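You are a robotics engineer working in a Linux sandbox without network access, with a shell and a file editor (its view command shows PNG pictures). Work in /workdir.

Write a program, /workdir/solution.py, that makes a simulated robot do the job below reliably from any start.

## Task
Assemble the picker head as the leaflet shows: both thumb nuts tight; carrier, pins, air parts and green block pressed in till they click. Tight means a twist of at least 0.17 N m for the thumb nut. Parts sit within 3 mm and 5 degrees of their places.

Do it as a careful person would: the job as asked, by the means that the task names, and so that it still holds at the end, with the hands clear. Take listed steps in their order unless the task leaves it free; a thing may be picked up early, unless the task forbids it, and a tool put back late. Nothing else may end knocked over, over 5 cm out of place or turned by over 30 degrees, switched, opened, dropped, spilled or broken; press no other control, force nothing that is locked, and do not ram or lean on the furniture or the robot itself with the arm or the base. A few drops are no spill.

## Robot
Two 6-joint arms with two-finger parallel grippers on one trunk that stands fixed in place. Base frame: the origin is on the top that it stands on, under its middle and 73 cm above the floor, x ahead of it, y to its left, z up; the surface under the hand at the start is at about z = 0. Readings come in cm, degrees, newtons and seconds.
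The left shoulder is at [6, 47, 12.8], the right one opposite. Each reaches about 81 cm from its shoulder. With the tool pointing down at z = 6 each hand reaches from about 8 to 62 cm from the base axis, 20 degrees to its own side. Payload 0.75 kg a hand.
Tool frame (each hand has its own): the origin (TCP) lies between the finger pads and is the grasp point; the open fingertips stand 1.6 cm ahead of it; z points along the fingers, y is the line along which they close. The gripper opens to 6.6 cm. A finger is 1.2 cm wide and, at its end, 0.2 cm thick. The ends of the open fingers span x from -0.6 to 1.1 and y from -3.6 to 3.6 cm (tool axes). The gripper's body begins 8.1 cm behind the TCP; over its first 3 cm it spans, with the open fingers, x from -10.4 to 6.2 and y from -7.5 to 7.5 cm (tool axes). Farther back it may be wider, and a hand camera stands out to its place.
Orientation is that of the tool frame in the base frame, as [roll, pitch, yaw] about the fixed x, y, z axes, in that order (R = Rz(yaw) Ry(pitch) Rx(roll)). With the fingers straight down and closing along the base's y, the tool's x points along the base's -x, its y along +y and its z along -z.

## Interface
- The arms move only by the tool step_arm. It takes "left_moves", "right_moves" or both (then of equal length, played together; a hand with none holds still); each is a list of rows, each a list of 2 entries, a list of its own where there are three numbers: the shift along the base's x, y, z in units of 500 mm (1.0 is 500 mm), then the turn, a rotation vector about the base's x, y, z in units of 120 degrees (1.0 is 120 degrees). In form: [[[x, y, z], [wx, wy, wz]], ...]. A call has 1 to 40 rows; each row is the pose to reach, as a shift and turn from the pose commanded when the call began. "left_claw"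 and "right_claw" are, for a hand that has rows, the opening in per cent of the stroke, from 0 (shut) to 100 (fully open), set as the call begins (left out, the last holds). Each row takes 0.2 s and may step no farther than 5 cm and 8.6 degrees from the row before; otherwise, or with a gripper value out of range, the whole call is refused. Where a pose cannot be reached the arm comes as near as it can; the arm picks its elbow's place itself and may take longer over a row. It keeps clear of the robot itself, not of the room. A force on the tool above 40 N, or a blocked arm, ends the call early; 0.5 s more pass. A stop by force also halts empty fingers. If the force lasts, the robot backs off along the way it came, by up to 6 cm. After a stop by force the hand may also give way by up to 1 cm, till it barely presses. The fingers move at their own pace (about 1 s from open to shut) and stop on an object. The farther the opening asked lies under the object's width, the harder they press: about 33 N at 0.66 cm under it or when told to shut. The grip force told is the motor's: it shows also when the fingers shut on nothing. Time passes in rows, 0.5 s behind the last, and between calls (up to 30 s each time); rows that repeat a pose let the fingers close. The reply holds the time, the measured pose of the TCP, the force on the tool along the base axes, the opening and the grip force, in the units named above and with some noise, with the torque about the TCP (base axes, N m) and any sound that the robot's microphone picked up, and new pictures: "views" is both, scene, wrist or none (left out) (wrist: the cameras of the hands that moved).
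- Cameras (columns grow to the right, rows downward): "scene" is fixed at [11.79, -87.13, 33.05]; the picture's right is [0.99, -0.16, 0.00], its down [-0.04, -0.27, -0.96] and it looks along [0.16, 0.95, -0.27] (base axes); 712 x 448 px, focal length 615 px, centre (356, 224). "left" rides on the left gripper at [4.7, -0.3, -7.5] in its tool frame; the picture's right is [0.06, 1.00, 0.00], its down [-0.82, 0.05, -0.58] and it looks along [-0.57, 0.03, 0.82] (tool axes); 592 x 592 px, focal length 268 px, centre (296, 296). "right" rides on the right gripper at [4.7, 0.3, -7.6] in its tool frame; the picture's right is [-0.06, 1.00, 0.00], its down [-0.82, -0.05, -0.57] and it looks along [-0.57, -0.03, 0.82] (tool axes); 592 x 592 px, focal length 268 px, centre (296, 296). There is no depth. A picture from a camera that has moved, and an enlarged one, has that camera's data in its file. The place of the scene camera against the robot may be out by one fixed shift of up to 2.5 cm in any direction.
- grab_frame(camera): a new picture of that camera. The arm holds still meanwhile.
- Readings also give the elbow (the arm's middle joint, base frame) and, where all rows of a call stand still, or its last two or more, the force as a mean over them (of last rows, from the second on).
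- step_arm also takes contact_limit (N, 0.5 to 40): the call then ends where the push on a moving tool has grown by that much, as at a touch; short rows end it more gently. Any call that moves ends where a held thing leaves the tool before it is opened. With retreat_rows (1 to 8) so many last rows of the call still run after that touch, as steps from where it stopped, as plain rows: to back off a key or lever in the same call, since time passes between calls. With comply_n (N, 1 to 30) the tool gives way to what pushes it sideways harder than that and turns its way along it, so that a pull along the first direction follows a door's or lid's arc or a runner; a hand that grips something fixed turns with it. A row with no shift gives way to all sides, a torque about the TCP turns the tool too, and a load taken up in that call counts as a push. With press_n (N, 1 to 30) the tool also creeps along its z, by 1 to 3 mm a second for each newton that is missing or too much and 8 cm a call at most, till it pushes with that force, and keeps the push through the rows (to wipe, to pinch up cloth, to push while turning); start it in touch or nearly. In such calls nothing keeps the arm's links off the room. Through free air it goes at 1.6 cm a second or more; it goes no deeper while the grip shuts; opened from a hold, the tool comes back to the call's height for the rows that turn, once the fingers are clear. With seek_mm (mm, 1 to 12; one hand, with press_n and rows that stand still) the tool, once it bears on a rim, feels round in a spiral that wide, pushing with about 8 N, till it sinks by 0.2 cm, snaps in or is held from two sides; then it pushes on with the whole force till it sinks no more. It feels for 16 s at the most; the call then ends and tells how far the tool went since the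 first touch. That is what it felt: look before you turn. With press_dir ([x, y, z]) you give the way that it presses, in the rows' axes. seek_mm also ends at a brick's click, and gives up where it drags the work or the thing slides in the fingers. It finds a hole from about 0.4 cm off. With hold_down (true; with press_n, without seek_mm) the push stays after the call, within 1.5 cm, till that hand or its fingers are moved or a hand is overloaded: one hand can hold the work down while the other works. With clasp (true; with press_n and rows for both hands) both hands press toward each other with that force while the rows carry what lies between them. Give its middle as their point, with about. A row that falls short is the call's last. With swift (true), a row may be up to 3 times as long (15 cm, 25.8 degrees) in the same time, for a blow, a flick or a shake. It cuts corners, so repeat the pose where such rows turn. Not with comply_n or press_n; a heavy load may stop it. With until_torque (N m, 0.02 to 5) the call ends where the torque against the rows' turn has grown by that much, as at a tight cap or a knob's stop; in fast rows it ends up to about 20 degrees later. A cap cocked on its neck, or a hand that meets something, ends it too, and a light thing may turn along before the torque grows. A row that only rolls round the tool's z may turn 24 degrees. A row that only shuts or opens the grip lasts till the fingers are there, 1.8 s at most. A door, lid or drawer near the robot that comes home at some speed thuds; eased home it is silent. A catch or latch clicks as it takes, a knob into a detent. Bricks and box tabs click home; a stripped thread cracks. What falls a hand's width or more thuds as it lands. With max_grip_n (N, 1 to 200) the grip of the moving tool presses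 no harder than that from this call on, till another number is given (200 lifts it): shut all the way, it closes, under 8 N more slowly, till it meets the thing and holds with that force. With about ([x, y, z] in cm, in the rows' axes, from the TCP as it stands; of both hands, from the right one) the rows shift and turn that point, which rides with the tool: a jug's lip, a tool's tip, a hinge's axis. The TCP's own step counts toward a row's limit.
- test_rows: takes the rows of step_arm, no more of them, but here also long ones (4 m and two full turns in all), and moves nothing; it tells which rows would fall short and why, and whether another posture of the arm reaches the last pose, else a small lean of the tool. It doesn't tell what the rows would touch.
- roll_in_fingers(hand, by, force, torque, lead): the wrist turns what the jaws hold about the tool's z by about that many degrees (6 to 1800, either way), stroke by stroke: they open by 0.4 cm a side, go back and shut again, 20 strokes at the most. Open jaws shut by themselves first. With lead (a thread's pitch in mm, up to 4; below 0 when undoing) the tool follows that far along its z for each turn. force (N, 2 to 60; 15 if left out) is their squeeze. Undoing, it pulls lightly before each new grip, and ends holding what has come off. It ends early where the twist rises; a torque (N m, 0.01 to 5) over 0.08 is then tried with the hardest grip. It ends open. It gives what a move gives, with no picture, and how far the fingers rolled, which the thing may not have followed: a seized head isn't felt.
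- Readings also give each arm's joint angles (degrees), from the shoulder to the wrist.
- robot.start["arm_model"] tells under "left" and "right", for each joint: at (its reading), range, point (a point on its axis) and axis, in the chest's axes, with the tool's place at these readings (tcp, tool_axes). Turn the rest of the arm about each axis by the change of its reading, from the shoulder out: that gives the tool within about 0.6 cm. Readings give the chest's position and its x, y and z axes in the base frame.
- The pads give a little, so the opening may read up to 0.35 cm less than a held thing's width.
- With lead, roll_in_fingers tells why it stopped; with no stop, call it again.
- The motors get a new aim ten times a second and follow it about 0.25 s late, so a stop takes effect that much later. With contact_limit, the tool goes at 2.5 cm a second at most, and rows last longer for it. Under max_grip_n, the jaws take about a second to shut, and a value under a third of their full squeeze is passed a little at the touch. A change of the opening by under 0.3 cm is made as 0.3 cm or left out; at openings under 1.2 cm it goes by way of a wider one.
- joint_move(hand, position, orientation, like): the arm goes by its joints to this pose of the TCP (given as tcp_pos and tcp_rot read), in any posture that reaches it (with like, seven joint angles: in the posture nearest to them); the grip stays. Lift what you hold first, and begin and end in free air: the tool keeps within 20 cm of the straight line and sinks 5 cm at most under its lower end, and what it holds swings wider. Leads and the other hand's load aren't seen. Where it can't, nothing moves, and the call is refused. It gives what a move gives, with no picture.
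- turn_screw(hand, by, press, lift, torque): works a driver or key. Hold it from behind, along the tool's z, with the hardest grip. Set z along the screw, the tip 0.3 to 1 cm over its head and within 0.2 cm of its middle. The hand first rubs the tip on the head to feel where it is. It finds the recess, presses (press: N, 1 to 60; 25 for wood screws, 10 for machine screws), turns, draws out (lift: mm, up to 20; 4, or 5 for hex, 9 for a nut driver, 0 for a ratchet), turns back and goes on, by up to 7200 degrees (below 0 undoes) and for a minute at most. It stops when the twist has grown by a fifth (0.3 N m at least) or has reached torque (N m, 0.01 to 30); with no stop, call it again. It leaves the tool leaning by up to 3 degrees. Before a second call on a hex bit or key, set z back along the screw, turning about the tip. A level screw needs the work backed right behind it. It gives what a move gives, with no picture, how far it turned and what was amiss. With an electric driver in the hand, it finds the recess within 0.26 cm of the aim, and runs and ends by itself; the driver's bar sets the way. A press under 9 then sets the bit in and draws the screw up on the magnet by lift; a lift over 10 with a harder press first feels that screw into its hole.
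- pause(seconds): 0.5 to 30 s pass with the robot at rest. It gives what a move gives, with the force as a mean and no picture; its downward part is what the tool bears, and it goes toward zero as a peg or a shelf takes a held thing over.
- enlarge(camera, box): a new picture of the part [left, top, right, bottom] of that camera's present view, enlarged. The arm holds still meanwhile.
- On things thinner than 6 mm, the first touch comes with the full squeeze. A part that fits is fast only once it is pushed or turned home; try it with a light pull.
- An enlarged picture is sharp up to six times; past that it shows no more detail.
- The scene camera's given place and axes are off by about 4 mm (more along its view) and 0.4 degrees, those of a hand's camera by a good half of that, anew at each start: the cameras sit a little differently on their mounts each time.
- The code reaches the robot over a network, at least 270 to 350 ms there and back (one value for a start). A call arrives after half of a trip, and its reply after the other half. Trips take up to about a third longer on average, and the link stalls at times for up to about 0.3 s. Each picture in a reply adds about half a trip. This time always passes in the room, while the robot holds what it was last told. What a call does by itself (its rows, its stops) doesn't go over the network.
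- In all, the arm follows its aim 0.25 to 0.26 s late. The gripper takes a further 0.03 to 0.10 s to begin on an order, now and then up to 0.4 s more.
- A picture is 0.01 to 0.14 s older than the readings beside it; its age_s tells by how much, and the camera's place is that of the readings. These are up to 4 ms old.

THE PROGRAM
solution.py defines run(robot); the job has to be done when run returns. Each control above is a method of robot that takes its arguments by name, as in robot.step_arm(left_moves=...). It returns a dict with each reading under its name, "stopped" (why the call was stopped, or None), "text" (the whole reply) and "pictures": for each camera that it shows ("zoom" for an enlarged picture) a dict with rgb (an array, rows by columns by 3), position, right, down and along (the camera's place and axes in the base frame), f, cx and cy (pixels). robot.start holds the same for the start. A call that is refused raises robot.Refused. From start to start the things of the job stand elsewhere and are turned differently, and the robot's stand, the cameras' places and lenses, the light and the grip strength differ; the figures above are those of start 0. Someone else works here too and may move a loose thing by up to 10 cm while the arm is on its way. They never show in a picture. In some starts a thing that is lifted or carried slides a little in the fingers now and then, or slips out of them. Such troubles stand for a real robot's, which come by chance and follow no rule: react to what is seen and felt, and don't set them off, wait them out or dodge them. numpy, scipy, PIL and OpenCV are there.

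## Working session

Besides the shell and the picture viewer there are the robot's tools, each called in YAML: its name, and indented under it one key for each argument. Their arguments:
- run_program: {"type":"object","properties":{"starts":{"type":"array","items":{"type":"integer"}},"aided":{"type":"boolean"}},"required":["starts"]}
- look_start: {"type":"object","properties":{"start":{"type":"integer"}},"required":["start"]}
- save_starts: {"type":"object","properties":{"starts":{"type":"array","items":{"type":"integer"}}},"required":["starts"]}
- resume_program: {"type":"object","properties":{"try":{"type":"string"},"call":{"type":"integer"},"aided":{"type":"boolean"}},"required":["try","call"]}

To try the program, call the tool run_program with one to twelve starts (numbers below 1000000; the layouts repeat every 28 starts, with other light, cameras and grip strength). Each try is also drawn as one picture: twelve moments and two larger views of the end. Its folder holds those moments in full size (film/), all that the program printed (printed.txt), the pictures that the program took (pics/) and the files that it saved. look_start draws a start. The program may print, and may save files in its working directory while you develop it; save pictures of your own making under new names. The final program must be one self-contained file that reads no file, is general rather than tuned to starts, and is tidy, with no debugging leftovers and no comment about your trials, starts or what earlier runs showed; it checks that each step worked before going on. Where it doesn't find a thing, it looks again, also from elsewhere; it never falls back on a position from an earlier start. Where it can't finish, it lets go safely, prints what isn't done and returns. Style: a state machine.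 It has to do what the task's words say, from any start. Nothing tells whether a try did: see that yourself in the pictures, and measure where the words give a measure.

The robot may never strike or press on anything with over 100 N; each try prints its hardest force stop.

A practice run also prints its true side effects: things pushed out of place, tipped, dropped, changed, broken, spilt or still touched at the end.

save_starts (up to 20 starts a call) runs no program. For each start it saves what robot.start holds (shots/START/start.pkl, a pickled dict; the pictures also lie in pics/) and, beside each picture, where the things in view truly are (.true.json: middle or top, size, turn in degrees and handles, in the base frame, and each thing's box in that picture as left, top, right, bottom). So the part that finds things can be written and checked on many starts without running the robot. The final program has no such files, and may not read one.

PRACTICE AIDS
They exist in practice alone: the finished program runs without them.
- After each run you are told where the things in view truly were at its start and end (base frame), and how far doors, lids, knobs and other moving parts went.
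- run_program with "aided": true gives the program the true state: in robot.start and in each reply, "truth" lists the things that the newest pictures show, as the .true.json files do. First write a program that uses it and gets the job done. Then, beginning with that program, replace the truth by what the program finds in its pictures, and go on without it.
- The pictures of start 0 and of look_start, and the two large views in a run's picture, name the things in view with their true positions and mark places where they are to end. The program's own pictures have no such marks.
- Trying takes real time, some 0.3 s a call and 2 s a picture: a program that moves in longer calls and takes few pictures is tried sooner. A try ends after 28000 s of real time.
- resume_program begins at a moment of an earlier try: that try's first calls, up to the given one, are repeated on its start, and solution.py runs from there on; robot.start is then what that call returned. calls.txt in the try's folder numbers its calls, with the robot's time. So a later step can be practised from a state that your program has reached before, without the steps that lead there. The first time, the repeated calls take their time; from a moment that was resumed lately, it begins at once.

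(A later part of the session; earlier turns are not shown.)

```bash
cd /workdir && cat src/c_models.py src/d_arm.py
```

```text
# ----------------------------------------------------------------------------
# Drawings of the fixture, the parts and the gripper. The bench frame has its
# origin on the table under the flange's middle; a part's origin is its middle.
# ----------------------------------------------------------------------------

MAT_TOP, FLANGE_TOP, STUD_TOP = 0.8, 2.6, 10.1
MAT_MIDDLE, MAT_SIZE = np.array([-3.5, 0.0]), np.array([26.8, 61.8])
STUD_Y = 4.5
PORT = (-3.6, 7.8)
POCKET = (2.6, 8.2)
PIN_SPACING = 1.25
FINGERTIP = np.array([0.33, 0.0, 1.6])


def flange_shape():
    s = Shape(0.25).block(11.14, 19.92, MAT_TOP + 0.05, FLANGE_TOP, 0.45)
    for side, colour in ((1, BLUE), (-1, WARM)):
        stud = [(FLANGE_TOP, 0.3), (STUD_TOP - 0.1, 0.3), (STUD_TOP, 0.2)]
        s.lathe(stud, at=(0, side * STUD_Y), sides=16, creases=[2])
        port = (PORT[0], side * PORT[1])
        s.mark(circle(1.3), FLANGE_TOP, port, weight=2).mark(circle(0.915), FLANGE_TOP, port, weight=2)
        s.mark(circle(0.54), FLANGE_TOP, port, weight=2).cap(circle(1.1, 12) + port, FLANGE_TOP, [1], colour)
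    s.hole(oblong(3.1, 2.5, 0.1), oblong(3.4, 2.8, 0.25), FLANGE_TOP, 0.15, POCKET, weight=2)
    return s.hole(oblong(2.66, 1.06, 0.1), oblong(2.9, 1.3, 0.22), FLANGE_TOP, 0.12, (POCKET[0], -POCKET[1]), weight=2)


def bench_shape():
    s = flange_shape().block(*MAT_SIZE, 0, MAT_TOP + 0.03, 0.4, at=MAT_MIDDLE)
    s.mark(oblong(25.95, 61.0, 0.4), MAT_TOP + 0.05, MAT_MIDDLE)
    s.block(4.0, 13.15, MAT_TOP + 0.05, 2.17, 0.25, at=(-2.0, -21.5))
    s.mark(circle(0.48), 2.17, (-2.0, -16.5)).mark(circle(0.48), 2.17, (-2.0, -21.0))
    s.mark(oblong(3.0, 1.28, 0.1), 2.17, (-2.0, -26.0))
    return s.block(2.6, 12.4, MAT_TOP + 0.05, 2.17, 0.25, at=(6.0, -21.5))


def leaflet_shape():
    """The board that the leaflet leans on; its origin is under the middle of its lower edge."""
    s, face = Shape(0.6), unit((-0.87, 0, 0.49))
    corners = np.array([(0, -21.1, 0.55), (0, 21.1, 0.55), (14.85, 21.1, 26.7), (14.85, -21.1, 26.7)])
    for a, b in zip(corners, np.roll(corners, -1, 0)):
        s.line(a, b, face, face)
    s.solids.append(Solid.around([(x, y, z) for x, z in ((-0.3, 0), (14.9, 26.8), (18, 0)) for y in (-21.2, 21.2)]))
    return s


def column(x, y, radius, height):
    return Solid.around([(x + u, y + v, z) for u, v in circle(radius, 12) for z in (0, height)])


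def air_part_foot(hex_colour):
    s = Shape(0.08).lathe([(0, 0.27), (0.13, 0.395), (0.92, 0.395)], sides=24, colour=WARM, creases=[0])
    return s.lathe([(0.92, 0.79), (1.6, 0.79)], sides=6, colour=hex_colour)


def fitting_shape():
    s = air_part_foot(GREY).lathe([(1.6, 0.68), (3.19, 0.68)], colour=BLUE, creases=[])
    s.lathe([(3.19, 0.73), (3.46, 0.73), (3.5, 0.69)], colour=BLUE, creases=[0, 2])
    return s.mark(circle(0.35), 3.5).cap(circle(0.55, 8), 3.5, [1], BLUE)


def silencer_shape():
    s = air_part_foot(WARM).lathe([(1.6, 0.645), (3.24, 0.645), (3.6, 0.38)], colour=WARM, creases=[])
    return s.cap(circle(0.3, 8), 3.6, [1], WARM)


def terminal_shape():
    s = Shape(0.1).block(2.6, 1.0, 0, 0.9, 0.15, (0.12, 0), colour=GREEN, creases=[1])
    s.block(3.0, 1.5, 0.9, 3.05, 0.2, (0, 0.08), colour=GREEN, creases=[0, 1])
    return s.cap(oblong(2.6, 1.1, 0.3), 3.05, [1], GREEN)


def reader_shape():
    s = Shape(0.12).block(3.0, 2.4, 0, 3.1, 0.2, (0.16, 0), colour=DARK)
    s.block(3.0, 2.4, 3.1, 5.05, 0.2, (0, 0.1), colour=WARM, creases=[1]).cap(oblong(2.5, 2.0, 0.4), 5.05, [1], WARM)
    return s.lathe([(5.05, 0.74), (5.2, 0.74)]).mark(circle(0.5), 5.2)


def spring_shape():
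    s = Shape(0.1).lathe([(0, 1.0), (0.12, 1.11), (2.08, 1.11), (2.2, 1.0)], colour=RED, creases=[])
    s.mark(circle(0.83), 2.08, weight=0.5).mark(circle(0.83), 0.12, up=-1, weight=0.5)
    return s.cap(circle(0.98), 2.2, [1], RED).cap(circle(0.98), 0, [1], RED, -1)


def piston_shape():
    s = Shape(0.1).lathe([(0, 1.03), (0.16, 1.19), (0.6, 1.19), (0.89, 1.19), (1.35, 1.19)], colour=WARM,
                         creases=[0, 2, 3, 4])
    s.cap(circle(0.9, 24), 1.35, [1], WARM).cap(circle(0.7, 12), 0, [1], WARM, -1)
    return s.lathe([(1.35, 0.6), (5.27, 0.6), (5.4, 0.47)], colour=GREY, creases=[0, 2])


def nut_shape():
    s = Shape(0.1).lathe([(0, 0.6), (0.5, 0.6)], colour=WARM).lathe([(0.5, 1.21), (1.6, 1.21)], colour=WARM)
    s.bore(0.32, 1.6, 0.06).bore(0.32, 0, 0.06, up=-1)
    return s.cap(circle(1, 12), 1.6, [0.6, 1], WARM).cap(circle(1, 12), 0.5, [0.8, 1], WARM, -1)


def carrier_shape():
    s = Shape(0.12).lathe([(0, 1.0), (0.9, 1.0)]).block(4.4, 4.4, 0.9, 2.3, 0.65, colour=GREY)
    for x in (1, -1):
        for y in (1, -1):
            s.bore(0.31, 2.3, 0.1, at=(x * PIN_SPACING, y * PIN_SPACING), weight=2)
    return s.bore(0.6, 0, 0.1, up=-1).cap(circle(1, 8), 2.3, [0.4, 1], GREY)


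def pin_shape():
    s = Shape(0.06).lathe([(0, 0.2), (0.1, 0.3), (0.9, 0.3)], sides=16, creases=[])
    s.lathe([(0.9, 0.55), (2.42, 0.55)], sides=24, colour=DARK)
    return s.lathe([(2.42, 0.15), (4.07, 0.15), (4.5, 0.05)], sides=16, creases=[])


def stack_shape(height, colour, top_bore=0.0, bottom_bore=0.0):
    """A part that goes over both studs."""
    s = Shape(0.2).block(5.2, 11.6, 0, height, 0.33, colour=colour)
    for z, up, bore in ((height, 1, top_bore), (0, -1, bottom_bore)):
        for side in (1, -1):
            s.bore(0.37, z, 0.07, at=(0, side * STUD_Y), up=up, weight=2)
        if bore:
            s.bore(bore, z, 0.08, up=up, weight=2)
        s.cap(oblong(4.4, 10.0, 1.5), z, [0.7, 1], colour, up)
    return s


def finger_slabs(opening):
    """Both fingers, each as a wedge and its root: arrays of 2 x 2 x 2 corners."""
    wedge = [[[(x, y, z) for x in xs] for y in ys]
             for xs, ys, z in (((-0.16, 0.82), (-0.02, 0.18), 1.6), ((-2.23, 1.88), (0.56, 2.85), -4.0))]
    root = [[[(x, y, z) for x in (-2.5, 2.5)] for y in (0.55, 3.3)] for z in (-3.5, -8.1)]
    return [(np.array(slab) + (0, opening / 2, 0)) * (1, side, 1) for side in (1, -1) for slab in (wedge, root)]


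def finger_solids(opening):
    return [Solid.around(slab.reshape(-1, 3)) for slab in finger_slabs(opening)]


def slab_points(slab, spacing, layers=None):
    """Points on the surface of a slab of 2 x 2 x 2 corners, layer by layer."""
    points = []
    for share in np.linspace(0, 1, int(norm(slab[1, 0, 0] - slab[0, 0, 0]) / spacing) + 2) if layers is None else layers:
        (a, b), (c, d) = slab[0] + share * (slab[1] - slab[0])
        us, vs = (np.linspace(0, 1, int(norm(e - a) / spacing) + 2) for e in (b, c))
        points += [a + u * (b - a) + v * (c - a) for u in us for v in vs
                   if share in (0, 1) or u in (0, 1) or v in (0, 1)]
    return np.array(points)


@functools.lru_cache(maxsize=None)
def hand_points(opening):
    """Points on the gripper's surface, each with the room that it should be given."""
    slabs = finger_slabs(opening)
    points = [slab_points(wedge, 0.5, (0, 0.06, 0.13, 0.2, 0.28, 0.37)) for wedge in slabs[::2]]
    points += [slab_points(wedge, 0.9, (0.48, 0.6, 0.73, 0.86, 0.99)) for wedge in slabs[::2]]
    points += [slab_points(root, 1.3) for root in slabs[1::2]]
    for xs, ys, zs in (((-2.0, 2.0), (-7.5, 7.5), (-8.1, -10.5)), ((2.0, 6.2), (-0.9, 0.9), (-7.5, -11.0)),
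                       ((-3.5, 3.5), (-3.5, 3.5), (-10.5, -24.0))):
        points.append(slab_points(np.array([[[(x, y, z) for x in xs] for y in ys] for z in zs]), 1.4))
    depth_camera = (((-10.4, -8.2), (-12.0, -10.2)), ((-6.8, -10.6), (-8.4, -12.6)))
    points.append(slab_points(np.array([[[(x, y, z) for x, z in ends] for y in (-2.1, 2.1)] for ends in depth_camera]), 1.4))
    points = np.vstack(points)
    return points, np.interp(-points[:, 2], (-1.6, 0, 4, 9), (0.03, 0.12, 0.4, 0.8))


def finger_outline(opening):
    """The fingers' edges as the hand's camera sees them."""
    s = Shape(0.08)
    far_tip, near_tip = np.array([-0.157, -0.02, 1.608]), np.array([0.816, -0.02, 1.608])
    lines = ((far_tip, np.array([-1.86, 0.463, -3.0])), (far_tip, near_tip),
             (near_tip + (0, 0.2, 0), np.array([0.816 + 0.48, 1.385, -0.93])))
    for side in (1, -1):
        for ends in lines:
            a, b = ((end + (0, opening / 2, 0)) * (1, side, 1) for end in ends)
            s.line(a + 0.04 * (b - a), b - 0.1 * (b - a), -EZ, -EZ, weight=1 if ends is not lines[1] else 3)
    return s

# ----------------------------------------------------------------------------
# An arm: its kinematics, their calibration against the bench, and its moves.
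# ----------------------------------------------------------------------------

UPPER_ARM, ELBOW_BEND, FOREARM, HAND = math.hypot(5.95, 30.0), math.atan2(5.95, 30.0), 30.0, 19.98
LINKS = (((0, 0, 0), EZ), ((0, 0, 0), EY), ((5.95, 0, 30), EY), ((0, 0, 20), EZ), ((0, 0, 10), EY), ((0, 0, HAND), EZ))
LOWEST = np.radians([-170, -100, 18, -165, 4, -170])
HIGHEST = np.radians([170, 68, 173, 165, 122, 170])
STIFFNESS = np.degrees([1.6, 2.07, 3.15, 0.55, 1.2, 0.14])
LEAST_STEP = np.radians([0.04, 0.06, 0.06, 0.1, 0.08, 0.2])
STROKE = 6.6


def forward(q):
    """The tool's pose from the shoulder, and a point and the direction of each joint's axis."""
    p, r, points, axes = np.zeros(3), np.eye(3), [], []
    for angle, (link, axis) in zip(q, LINKS):
        p = p + r @ link
        r = r @ rot(axis * angle)
        points.append(p)
        axes.append(r @ axis)
    return pose(p, r), np.array(points), np.array(axes)


def inverse(t):
    """Joint angles for tool poses from the shoulder, with the wrist bent downward; NaN where out of reach."""
    wrist = t[..., :3, 3] - HAND * t[..., :3, 2]
    level = np.hypot(wrist[..., 0], wrist[..., 1])
    cosine = (level ** 2 + wrist[..., 2] ** 2 - UPPER_ARM ** 2 - FOREARM ** 2) / (2 * UPPER_ARM * FOREARM)
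    bend = np.where(np.abs(cosine) < 1, np.arccos(np.clip(cosine, -1, 1)), np.nan)
    waist = np.arctan2(wrist[..., 1], wrist[..., 0])
    lean = np.arctan2(level, wrist[..., 2]) - np.arctan2(FOREARM * np.sin(bend), UPPER_ARM + FOREARM * np.cos(bend))
    c1, s1, c2, s2 = (f(a)[..., None] for a in (waist, lean + bend) for f in (np.cos, np.sin))
    out = c1 * t[..., 0, :3] + s1 * t[..., 1, :3]
    x, y, z = c2 * out - s2 * t[..., 2, :3], c1 * t[..., 1, :3] - s1 * t[..., 0, :3], s2 * out + c2 * t[..., 2, :3]
    return np.stack([waist, lean - ELBOW_BEND, bend + ELBOW_BEND, np.arctan2(y[..., 2], x[..., 2]),
                     np.arccos(np.clip(z[..., 2], -1, 1)), np.arctan2(z[..., 1], -z[..., 0])], -1)


def about(point, frame, centre):
    """Turns a twist about point, in the axes of frame, into the same twist about centre."""
    return np.block([[frame, skew(point - centre) @ frame], [np.zeros((3, 3)), frame]])


class Arm:
    """Joint angles q are as the motors read them; tool(q) and camera(q) are the true poses on the bench."""

    OFFSETS, MOUNT, BASE, DRIFT = slice(0, 6), slice(6, 12), slice(12, 18), slice(18, 24)

    def __init__(self, robot, hand):
        self.robot, self.hand = robot, hand
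        self.side = 1 if hand == "left" else -1
        self.shoulder = pose((6.0, 47.0 * self.side, 12.8))
        self.stand = np.eye(4)
        self.state = np.zeros(24)
        self.covariance = block_diag(np.diag(np.radians([1.5, 2, 2, 3, 2, 2]) ** 2), spread(0.25, 0.25),
                                     spread((3, 3, 0.4), (0.3, 0.3, 3)), spread(0.05, 0.12))
        self.laden = 0.0
        self.q = np.zeros(6)
        self.take(robot.start)
        self.aim, self.aim_doubt = self.reading, 10.0
        self.extra_lag = np.zeros((2, 6))
        self.claw = self.opening
        self.given_mount = inv(self.reading) @ View.given_pose(robot.start["pictures"][hand])

    # Readings and calibration

    def take(self, reply):
        """Takes over the readings of a reply."""
        hand = self.hand
        self.reading = pose(reply[hand + "_tcp_pos"],
                            Rotation.from_euler("xyz", reply[hand + "_tcp_rot"], degrees=True).as_matrix())
        told = np.radians(reply[hand + "_joint angles"])[[0, 1, 3, 4, 5, 6]]
        told[[0, 3, 5]] *= -self.side
        before, self.q = self.q, self.angles_at(self.reading, told)
        self.opening = reply[hand + "_opening"]
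        self.force = np.array(reply.get(hand + "_mean force") or reply[hand + "_wrist_force"], float)
        self.torque = np.array(reply[hand + "_wrist_torque"], float)
        keep = math.exp(-norm((self.q - before) * (1, 1, 1, 0.5, 0.5, 0.3)) / 0.35)
        self.state[self.DRIFT] *= keep
        self.covariance[self.DRIFT] *= keep
        self.covariance[:, self.DRIFT] *= keep
        looseness = spread(0.05 + self.laden, 0.12 + 2 * self.laden)
        self.covariance[self.DRIFT, self.DRIFT] += (1 - keep ** 2) * looseness + 0.03 * looseness

    def angles_at(self, reading, q):
        """Joint angles near q that give this reading of the tool's pose."""
        for _ in range(2):
            t, points, axes = forward(q)
            jacobian = np.r_[np.cross(axes, t[:3, 3] - points).T / 20, axes.T]
            miss = twist_between(self.shoulder @ t, reading) / (20, 20, 20, 1, 1, 1)
            q = q + np.linalg.solve(jacobian.T @ jacobian + 0.01 * np.eye(6), jacobian.T @ miss)
        return q

    def base(self):
        nominal = self.stand @ self.shoulder
        return twisted(nominal, self.state[self.BASE], nominal[:3, 3])

    def mount(self):
        return twisted(self.given_mount, self.state[self.MOUNT], self.given_mount[:3, 3])

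    def tool(self, q=None):
        t = self.base() @ forward((self.q if q is None else q) + self.state[self.OFFSETS])[0]
        return twisted(t, self.state[self.DRIFT], t[:3, 3])

    def camera(self, q=None):
        return self.tool(q) @ self.mount()

    def sensitivity(self, q, centre):
        """How the camera shifts and turns about centre with each calibrated quantity."""
        base = self.base()
        t, points, axes = forward(q + self.state[self.OFFSETS])
        t, points, axes = base @ t, apply(base, points), axes @ base[:3, :3].T
        return np.c_[np.r_[np.cross(axes, centre - points).T, axes.T],
                     about(apply(t, self.given_mount[:3, 3]), t[:3, :3], centre),
                     about(base[:3, 3], np.eye(3), centre), about(t[:3, 3], np.eye(3), centre)]

    def learn(self, sensitivity, change, information):
        """A Kalman step: a fit with this information has moved the camera by change from where it was expected."""
        link = self.covariance @ sensitivity.T
        expected = sensitivity @ link
        self.state += link @ np.linalg.solve(expected, change)
        self.covariance -= link @ information @ np.linalg.solve(np.eye(6) + expected @ information, link.T)
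        self.covariance = (self.covariance + self.covariance.T) / 2

    def postures(self, t):
        """Joint angles that bring the tool to the true poses t, NaN where there are none."""
        t = np.array(t)
        t[..., :3, 3] -= self.state[self.DRIFT][:3]
        t[..., :3, :3] = rot(-self.state[self.DRIFT][3:]) @ t[..., :3, :3]
        q = inverse(inv(self.base()) @ t) - self.state[self.OFFSETS]
        return np.where(((q > LOWEST) & (q < HIGHEST)).all(-1, keepdims=True), q, np.nan)

    def posture(self, t):
        q = self.postures(t)
        return q if np.isfinite(q).all() else None

    # Moves

    def call(self, name, **arguments):
        reply = getattr(self.robot, name)(**arguments)
        self.take(reply)
        return reply

    def friction(self, q):
        """How far each joint's aim must lead it to move it backward and forward."""
        lever = UPPER_ARM * math.sin(q[1] + ELBOW_BEND) + FOREARM * math.sin(q[1] + q[2])
        torques = np.array([[-0.23, -0.7 - 0.05 * lever, -1.55, -0.085, -0.31, -0.025],
                            [0.23, 0.37 + 0.027 * lever, 1.35, 0.085, 0.31, 0.025]])
        return torques / STIFFNESS + self.extra_lag

    def lag(self):
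        """How far each joint's aim leads it now, by its motor's torque."""
        _, points, axes = forward(self.q)
        return -(axes * (np.cross(points[4] - points, self.force) / 100 + self.torque)).sum(1) / STIFFNESS

    def find_aim(self, heading=np.zeros(6)):
        """Corrects the record of the commanded pose. heading: which way each joint has just moved freely."""
        lag, limits = self.lag(), self.friction(self.q)
        ends = np.where(heading > 0, limits[1], limits[0])
        faint = np.array([1, 0, 0, 1, 0, 1], bool)
        lag = np.where(faint, np.where(heading != 0, ends, np.clip(lag, *limits)), lag)
        self.extra_lag += 0.4 * np.clip(lag - ends, -0.012, 0.012) * (heading == [[-1], [1]])
        gain = self.aim_doubt / (self.aim_doubt + 1)
        self.aim, self.aim_doubt = blend(self.aim, self.shoulder @ forward(self.q + lag)[0], gain), gain

    def send(self, aims, **options):
        """Plays commanded poses as the rows of one call."""
        rows = [twist_between(self.aim, aim) for aim in aims]
        self.aim_doubt += 0.1 + norm(rows[-1] * (0.2, 0.2, 0.2, 10, 10, 10)) ** 2
        rows = [[(row[:3] / 50).tolist(), (np.degrees(row[3:]) / 120).tolist()] for row in rows]
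        reply = self.call("step_arm", **{self.hand + "_moves": rows}, **options)
        self.aim = aims[-1]
        if reply["stopped"] or "press_n" in options:
            self.aim_doubt = 10.0
            self.find_aim()
        return reply

    def follow(self, path, pace=3.5, rest=2, free=True, **options):
        """Moves through joint angles. Each joint's aim runs ahead of it by as much as its friction holds it back."""
        aims, q = [self.aim], self.q
        for goal in path:
            heading = np.sign(goal - q) * (np.abs(goal - q) > LEAST_STEP)
            q = np.where(heading != 0, goal, q)
            low, high = self.friction(q)
            ahead = (high + low) / 2 + heading * (high - low) / 2
            ahead[2] = max(ahead[2], ELBOW_BEND + 0.06 - q[2])
            aim = self.shoulder @ forward(q + ahead)[0]
            step = twist_between(aims[-1], aim)
            count = math.ceil(max(norm(step[:3]) / min(1.35 * pace + 1, 4.9), math.degrees(norm(step[3:])) / 8.4, 1e-3))
            aims += [blend(aims[-1], aim, (k + 1) / count) for k in range(count)]
        aims = aims[1:] + aims[-1:] * rest
        before = self.q
        for first in range(0, len(aims), 40):
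            reply = self.send(aims[first:first + 40], **options)
            if reply["stopped"]:
                return reply
        self.find_aim(heading * (np.abs(self.q - before) > np.radians(0.2)) * free)
        return reply

    def line(self, target, pace=3.5):
        """Joint angles along the straight line to a true pose, or None if it leaves the arm's reach."""
        start = self.tool()
        step = twist_between(start, target)
        count = math.ceil(max(norm(step[:3]) / pace, math.degrees(norm(step[3:])) / 6, 1e-3))
        path = [self.q]
        for k in range(count):
            path.append(self.posture(blend(start, target, (k + 1) / count)))
            if path[-1] is None or np.abs(path[-1] - path[-2]).max() > 1.0:
                return None
        return path[1:]

    def grip(self, opening, rows=1, **options):
        self.claw = opening
        return self.send([self.aim] * rows, **{self.hand + "_claw": float(np.clip(100 * opening / STROKE, 0, 100))},
                         **options)

    # Pictures

    def view(self, picture):
        q = self.angles_at(View.given_pose(picture) @ inv(self.given_mount), self.q)
        into_camera = inv(self.mount())
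        view = View(picture, self.camera(q), [s.moved(into_camera) for s in finger_solids(self.opening)])
        view.q = q
        return view

    def shoot(self):
        return self.view(self.robot.grab_frame(camera=self.hand)["pictures"][self.hand])

    def zoom(self, whole, point, size):
        """An enlarged view, size cm wide, round a point in the whole view."""
        half = np.clip(size / 2 * whole.f / max(apply(inv(whole.pose), point)[2], 3), 50, 250)
        middle = np.clip(whole.project(point), half, whole.size - half)
        box = [int(v) for v in (*(middle - half), *(middle - half + int(2 * half)))]
        return self.view(self.robot.enlarge(camera=self.hand, box=box)["pictures"]["zoom"])
```

```bash
cd /workdir && cat src/e_world.py src/f_find.py
```

```text
# ----------------------------------------------------------------------------
# What the robot knows of its bench, and how it looks at it.
# ----------------------------------------------------------------------------

class Trouble(Exception):
    """A step has not worked."""


class Kind:
    """A kind of part.

    fold: how many turns about its axis are alike (0: all); flips: whether both ends are alike.
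    rests: its directions that point up when it is laid down; falls: others that may be found pointing up.
    holds: where it is gripped, as closing direction, width, height over its foot and the fingertips' reach past that.
    """

    def __init__(self, name, shape, hue, fold, rests, falls, holds, flips=False):
        self.name, self.shape, self.hue, self.fold, self.flips = name, shape.centred(), hue, fold, flips
        self.rests, self.ups, self.holds = [unit(up) for up in rests], [unit(up) for up in rests + falls], holds
        self.corners = np.vstack([s.corners for s in shape.solids])
        self.height, self.radius = np.ptp(self.corners[:, 2]), np.linalg.norm(self.corners, axis=1).max()
        edges = shape.edges[:, :3]
        self.points = edges[np.unique(np.rint(edges / 0.4), axis=0, return_index=True)[1]]

    def twins(self):
        """The turns that leave it as it is."""
        turns = [turn(EZ, a) for a in range(0, 360, 360 // (self.fold or 24))]
        return np.array([pose(r=r @ flip) for r in turns for flip in (np.eye(3), turn(EX, 180))[:1 + self.flips]])

    def yaws(self, up, step):
        """The headings that differ when it lies with this direction up."""
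        if abs(up[2]) > 0.9:
            return np.arange(0, 360 / self.fold, step) if self.fold else [0]
        return np.arange(0, 180 if self.flips else 360, step)


FITTING = Kind("air fitting", fitting_shape(), BLUE, 0, [EY], [EZ, -EZ], [(EX, 1.4, 2.55, 0.35)])
SILENCER = Kind("air silencer", silencer_shape(), WARM, 0, [EY], [EZ], [(EX, 1.3, 2.5, 0.35)])
TERMINAL = Kind("green block", terminal_shape(), GREEN, 2, [EY, EX], [EZ, -EZ],
                [(EX, 3.0, 2.0, 0.4), (EY, 1.5, 2.0, 0.5)])
READER = Kind("code reader", reader_shape(), WARM, 2, [EZ, EY, EX], [-EZ], [(EX, 3.0, 3.4, 0.7), (EY, 2.4, 3.4, 0.8)])
INSULATOR = Kind("insulating plate", stack_shape(0.8, RED), RED, 2, [EZ], [], [(EX, 5.2, 0.4, 0.6)], True)
CYLINDER = Kind("cylinder block", stack_shape(4.6, GREY, 1.24), GREY, 2, [EZ], [], [(EX, 5.2, 3.2, 0.9)])
SPRING = Kind("spring", spring_shape(), RED, 0, [EZ], [EY], [(EX, 2.22, 1.55, 0.5)], True)
PISTON = Kind("piston", piston_shape(), WARM, 0, [EZ], [(0, 1, -0.15)], [(EX, 1.2, 4.0, 0.4)])
END_PLATE = Kind("end plate", stack_shape(0.8, DARK, 0.7, 0.7), DARK, 2, [EZ], [], [(EX, 5.2, 0.4, 0.6)], True)
NUT = Kind("thumb nut", nut_shape(), WARM, 0, [EZ, EY], [-EZ], [(EX, 2.42, 1.05, 0.5)])
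CARRIER = Kind("pin carrier", carrier_shape(), GREY, 4, [EZ, EY], [-EZ], [(EX, 4.4, 1.6, 0.65)])
PIN = Kind("pin", pin_shape(), DARK, 0, [EY], [EZ], [(EX, 1.1, 1.7, 0.45)])


class Part:
    """One part: where it was last seen, the views that showed it there, and whether it is mounted."""

    def __init__(self, kind, t, views=()):
        self.kind, self.views, self.mounted = kind, list(views), False
        self.put(t)

    def put(self, t):
        self.pose = t
        self.solids = [s.moved(t) for s in self.kind.shape.solids]


class World:
    def __init__(self, robot):
        self.arms = [Arm(robot, "left"), Arm(robot, "right")]
        self.flange, self.bench, self.leaflet = flange_shape(), bench_shape(), leaflet_shape()
        self.parts = []
        self.furniture = {}

    def solids(self, but=()):
        return [s for part in self.parts if part not in but for s in part.solids]

    def floor(self, points):
        """The height of the bench under each point."""
        heights = np.zeros(len(points))
        for solid in self.bench.solids:
            if solid.bounds[1, 2] < 5:
                over = ((points[:, :2] > solid.bounds[0, :2]) & (points[:, :2] < solid.bounds[1, :2])).all(1)
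                heights[over] = np.maximum(heights[over], solid.bounds[1, 2])
        return heights

    def lowered(self, kind, t):
        """The pose t, shifted up or down till the part touches the bench."""
        points = apply(t, kind.points)
        return shifted(t, EZ * (self.floor(points) - points[:, 2]).max())

    def room(self, points, wanted=0.0, but=(), far=2.5):
        """The least gap between the points and anything else, beyond the gap that each point wants."""
        solids = self.bench.solids + list(self.furniture.values()) + self.solids(but)
        wanted = np.broadcast_to(wanted, len(points))
        least = min(far, (points[:, 2] - wanted).min())
        bounds = np.array([s.bounds for s in solids]) + [[-far - 1], [far + 1]]
        for k in np.flatnonzero(((bounds[:, 0] < points.max(0)) & (bounds[:, 1] > points.min(0))).all(1)):
            near = ((points > bounds[k, 0]) & (points < bounds[k, 1])).all(1)
            if near.any():
                least = min(least, (solids[k].gap(points[near]) - wanted[near]).min())
        return least

    def hand_room(self, tool, opening, but=()):
        points, wanted = hand_points(round(opening * 5) / 5)
        return self.room(apply(tool, points), wanted, but)

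    # Where the hands and their cameras are

    def find_bench(self, arm):
        """Looks for the flange in the arm's present view and anchors the bench frame on it."""
        view = arm.shoot()
        middles = view.on_level([(u, v) for u in (120, 296, 472) for v in (60, 200, 340)], 0)
        for yaws in ((-8, 0, 8), range(16, 352, 8)):
            matches = [match_on_level(self.flange, pose(p, turn(EZ, yaw)), [view], 12, 0.4, grain=0.4)
                       for p in middles for yaw in yaws]
            fits = [fit_shape(self.bench, t, [view], spread(1.5, 4), blur=(6, 5, 4, 3, 2, 1.5))
                    for _, t in sorted(matches, key=lambda m: -m[0])[:3]]
            best = max(fits, key=lambda f: f.score)
            if best.score > 0.4:
                stand = inv(pose(best.pose[:3, 3] * (1, 1, 0), turn(EZ, heading_of(best.pose)))) @ arm.stand
                for each in self.arms:
                    each.stand = stand
                    self.furniture[each.hand] = column(*each.base()[:2, 3], 10, 22)
                self.furniture["mast"] = column(*stand[:2, 3], 5.5, 70)
                self.furniture["leaflet"] = Solid.around([(x, y, z) for x, z in ((11, 0), (26, 27), (35, 0))
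                                                          for y in (-32, 32)])
                self.furniture["cloth"] = Solid.box((-16, 1), (-58, -36), (0, 4.5))
                return True
        return False

    def calibrate_mount(self, arm):
        """Finds how the camera sits on the hand from the edges of the fingers."""
        whole = arm.shoot()
        views = [whole, arm.zoom(whole, apply(arm.tool(), FINGERTIP), arm.opening + 3)]
        sensitivity = np.zeros((6, len(arm.state)))
        sensitivity[:, arm.MOUNT] = about(arm.given_mount[:3, 3], np.eye(3), np.zeros(3))
        for view in views:
            view.pose, view.blinds = arm.mount(), []
        prior = sensitivity @ arm.covariance @ sensitivity.T
        fingers = finger_outline(arm.opening)
        fit = fit_shape(fingers, np.eye(4), views[:1], prior, blur=(8, 6, 4, 3, 2))
        fit = fit_shape(fingers, fit.pose, views, prior, blur=(3, 2, 1.5), prior=np.eye(4))
        if fit.score > 0.4:
            arm.learn(sensitivity, twist_between(np.eye(4), inv(fit.pose)), fit.information)
        return fit

    def localise(self, arm, views, centre, hidden=()):
        """Corrects the arm's calibration, and so the poses of views from one place, by the bench in them."""
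        whole, blockers = views[0], self.solids() + list(hidden)
        sensitivity = arm.sensitivity(whole.q, centre)
        prior = sensitivity @ arm.covariance @ sensitivity.T
        per_cm = whole.f / norm(centre - whole.pose[:3, 3])
        doubt = per_cm * math.sqrt(np.trace(prior[:3, :3]) + 50 * np.trace(prior[3:, 3:]))
        starts = [np.eye(4)]
        if doubt > 4:
            starts += self._slid_benches(whole, centre, doubt, blockers)
        blur = [b for b in (8, 6, 4, 3, 2) if b < doubt + 2] + [1.5]
        fits = [fit_shape(self.bench, t, [whole], prior, blockers, blur, np.eye(4), centre, 250) for t in starts]
        fit = max(fits, key=lambda f: f.score)
        blur = (3, 2, 1.4) if len(views) > 1 else (1.2,)
        fit = fit_shape(self.bench, fit.pose, views, prior, blockers, blur, np.eye(4), centre)
        if fit.score > 0.3 and fit.count > 15:
            back = inv(fit.pose)
            arm.learn(sensitivity, np.r_[apply(back, centre) - centre, rotvec(back)], fit.information)
            for view in views:
                view.pose = arm.camera(view.q)
        return fit

    def _slid_benches(self, view, centre, doubt, blockers):
        """Poses of the bench, rolled and slid across the picture, that match its edges best."""
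        eye, found = view.pose[:3, 3], []
        for roll in (-6, -3, 0, 3, 6) if doubt > 10 else (0,):
            t = twisted(np.eye(4), np.r_[0, 0, 0, unit(centre - eye) * math.radians(roll)], eye)
            reach = int(min(1.2 * doubt + 3, 40))
            score, slide = best_slide(slide_scores(self.bench, t, view, reach, 2, 0, blockers, 200), 2, 2 * reach)
            shift = view.pose[:3, :2] @ slide * apply(inv(view.pose), centre)[2] / view.f
            found.append((score, shifted(t, shift)))
        return [t for _, t in sorted(found, key=lambda m: -m[0])[:2]]

    def look(self, arm, point, size=None, hidden=()):
        """A whole view and, with size, an enlarged one round point, both placed by the bench."""
        views = [arm.shoot()]
        self.localise(arm, views, point, hidden)
        if size:
            views.append(arm.zoom(views[0], point, size))
        return views

# ----------------------------------------------------------------------------
# Finding parts in views.
# ----------------------------------------------------------------------------

def quality(kind, fit, views, blockers):
    """How well a fitted part agrees with the views, in its edges and its colours, from 0 to 1."""
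    inside, outside = colour_match(kind.shape, fit.pose, views, kind.hue, blockers)
    return (0.7 * fit.score + 0.3 * inside - 0.3 * outside) * min(1.0, fit.count / 15)


def climb(world, kind, match, views, blockers, grain):
    """Turns a matched pose step by step, for as long as it matches better."""
    for size in np.array([0.5, 0.25]) / kind.radius:
        for _ in range(3):
            t = match[1]
            trials = [world.lowered(kind, twisted(t, np.r_[0, 0, 0, sign * size * axis], t[:3, 3]))
                      for axis in t[:3, :3].T[:3 if kind.fold else 2] for sign in (1, -1)]
            best = max((match_on_level(kind.shape, u, views, 0.5, 0.25, blockers, grain) for u in trials),
                       key=lambda m: m[0])
            if best[0] < match[0] + 0.005:
                break
            match = best
    return match


def resting_matches(world, kind, views, point, radius, blockers, grain):
    """The best match of each way that a part may lie within radius of a point, best first."""
    step = min(30, 60 / kind.radius)
    matches = []
    for up in kind.ups:
        for yaw in kind.yaws(up, step):
            t = world.lowered(kind, pose(point, turn(EZ, yaw) @ swing(up, EZ)))
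            matches.append(match_on_level(kind.shape, t, views, radius, 0.25, blockers, grain))
    return sorted(matches, key=lambda m: -m[0])


def fit_resting(world, kind, t, views, blockers):
    """Fits a part that rests on the bench, starting from pose t. Gives its quality and pose."""
    per_cm = max(v.f / norm(v.pose[:3, 3] - t[:3, 3]) for v in views)
    for blur in ((0.2, 0.12, 0.08), (0.06, 0.04)):
        covariance = spread((0.4, 0.4, 0.06), 5)
        fit = fit_shape(kind.shape, t, views, covariance, blockers, np.maximum(np.array(blur) * per_cm, 1.2),
                        world.lowered(kind, t), most=250)
        t = fit.pose
    return quality(kind, fit, views, blockers), t


def recognise(world, kind, views, point, radius, guesses=(), but=()):
    """The quality and pose of the best part of this kind that lies within radius of a point."""
    blockers = world.bench.solids + world.solids(but)
    grain = max(0.1, radius / 25, 1.2 * min(norm(v.pose[:3, 3] - point) / v.f for v in views))
    matches = resting_matches(world, kind, views, point, radius, blockers, grain)
    chosen = []
    for match in matches:
        if len(chosen) < 3 and match[0] > 0.7 * matches[0][0] and all(differ(kind, match[1], m[1]) for m in chosen):
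            chosen.append(match)
    starts = [climb(world, kind, match, views, blockers, grain)[1] for match in chosen] + list(guesses)
    return max((fit_resting(world, kind, t, views, blockers) for t in starts), key=lambda f: f[0], default=(0, None))


def nearest_twin(kind, t, like):
    """Of the poses that are the same as t for this kind of part, the one turned most like another pose."""
    twins = t @ kind.twins()
    best = twins[np.argmax(np.einsum("nij,ij->n", twins[:, :3, :3], like[:3, :3]))]
    return best if kind.fold else pose(best[:3, 3], swing(like[:3, 2], best[:3, 2]) @ like[:3, :3])


def differ(kind, a, b, cm=1.0, degrees=35):
    change = twist_between(a, nearest_twin(kind, b, a))
    return norm(change[:3]) > cm or math.degrees(norm(change[3:])) > degrees


def fit_held(arm, kind, in_hand, views, blockers):
    """The quality and the pose in the tool's frame of a held part, which may have slid or swung between the pads."""
    tool = arm.tool(views[0].q)
    frame = block_diag(tool[:3, :3], tool[:3, :3])
    per_cm = views[-1].f / norm(views[-1].pose[:3, 3] - tool[:3, 3])

    def fitted(start, looseness):
        covariance = frame @ spread((looseness, 0.04, looseness), (1.5, 40 * looseness, 1.5)) @ frame.T
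        fit = fit_shape(kind.shape, tool @ start, views, covariance, blockers,
                        np.maximum(np.array([0.12, 0.08, 0.05, 0.03]) * per_cm, 1.3), centre=tool[:3, 3])
        return quality(kind, fit, views, blockers), inv(tool) @ fit.pose

    trials = []
    for degrees in (-30, -20, -10, 0, 10, 20, 30):
        for depth in (-0.5, 0, 0.5, 1.0):
            t = tool @ twisted(in_hand, np.r_[0, 0, depth, 0, math.radians(degrees), 0], FINGERTIP / 2)
            score, slide = best_slide(slide_scores(kind.shape, t, views[-1], 14, 4, 0.25, blockers), 4, 60)
            trials.append((score - 0.0005 * abs(degrees) - 0.03 * abs(depth),
                           inv(tool) @ shifted(t, views[-1].pose[:3, 1] * slide[1] / per_cm)))
    kept = fitted(in_hand, 0.1)
    moved = max((fitted(t, 0.3) for _, t in sorted(trials, key=lambda m: -m[0])[:2]), key=lambda f: f[0])
    return moved if moved[0] > kept[0] + 0.04 else kept
```

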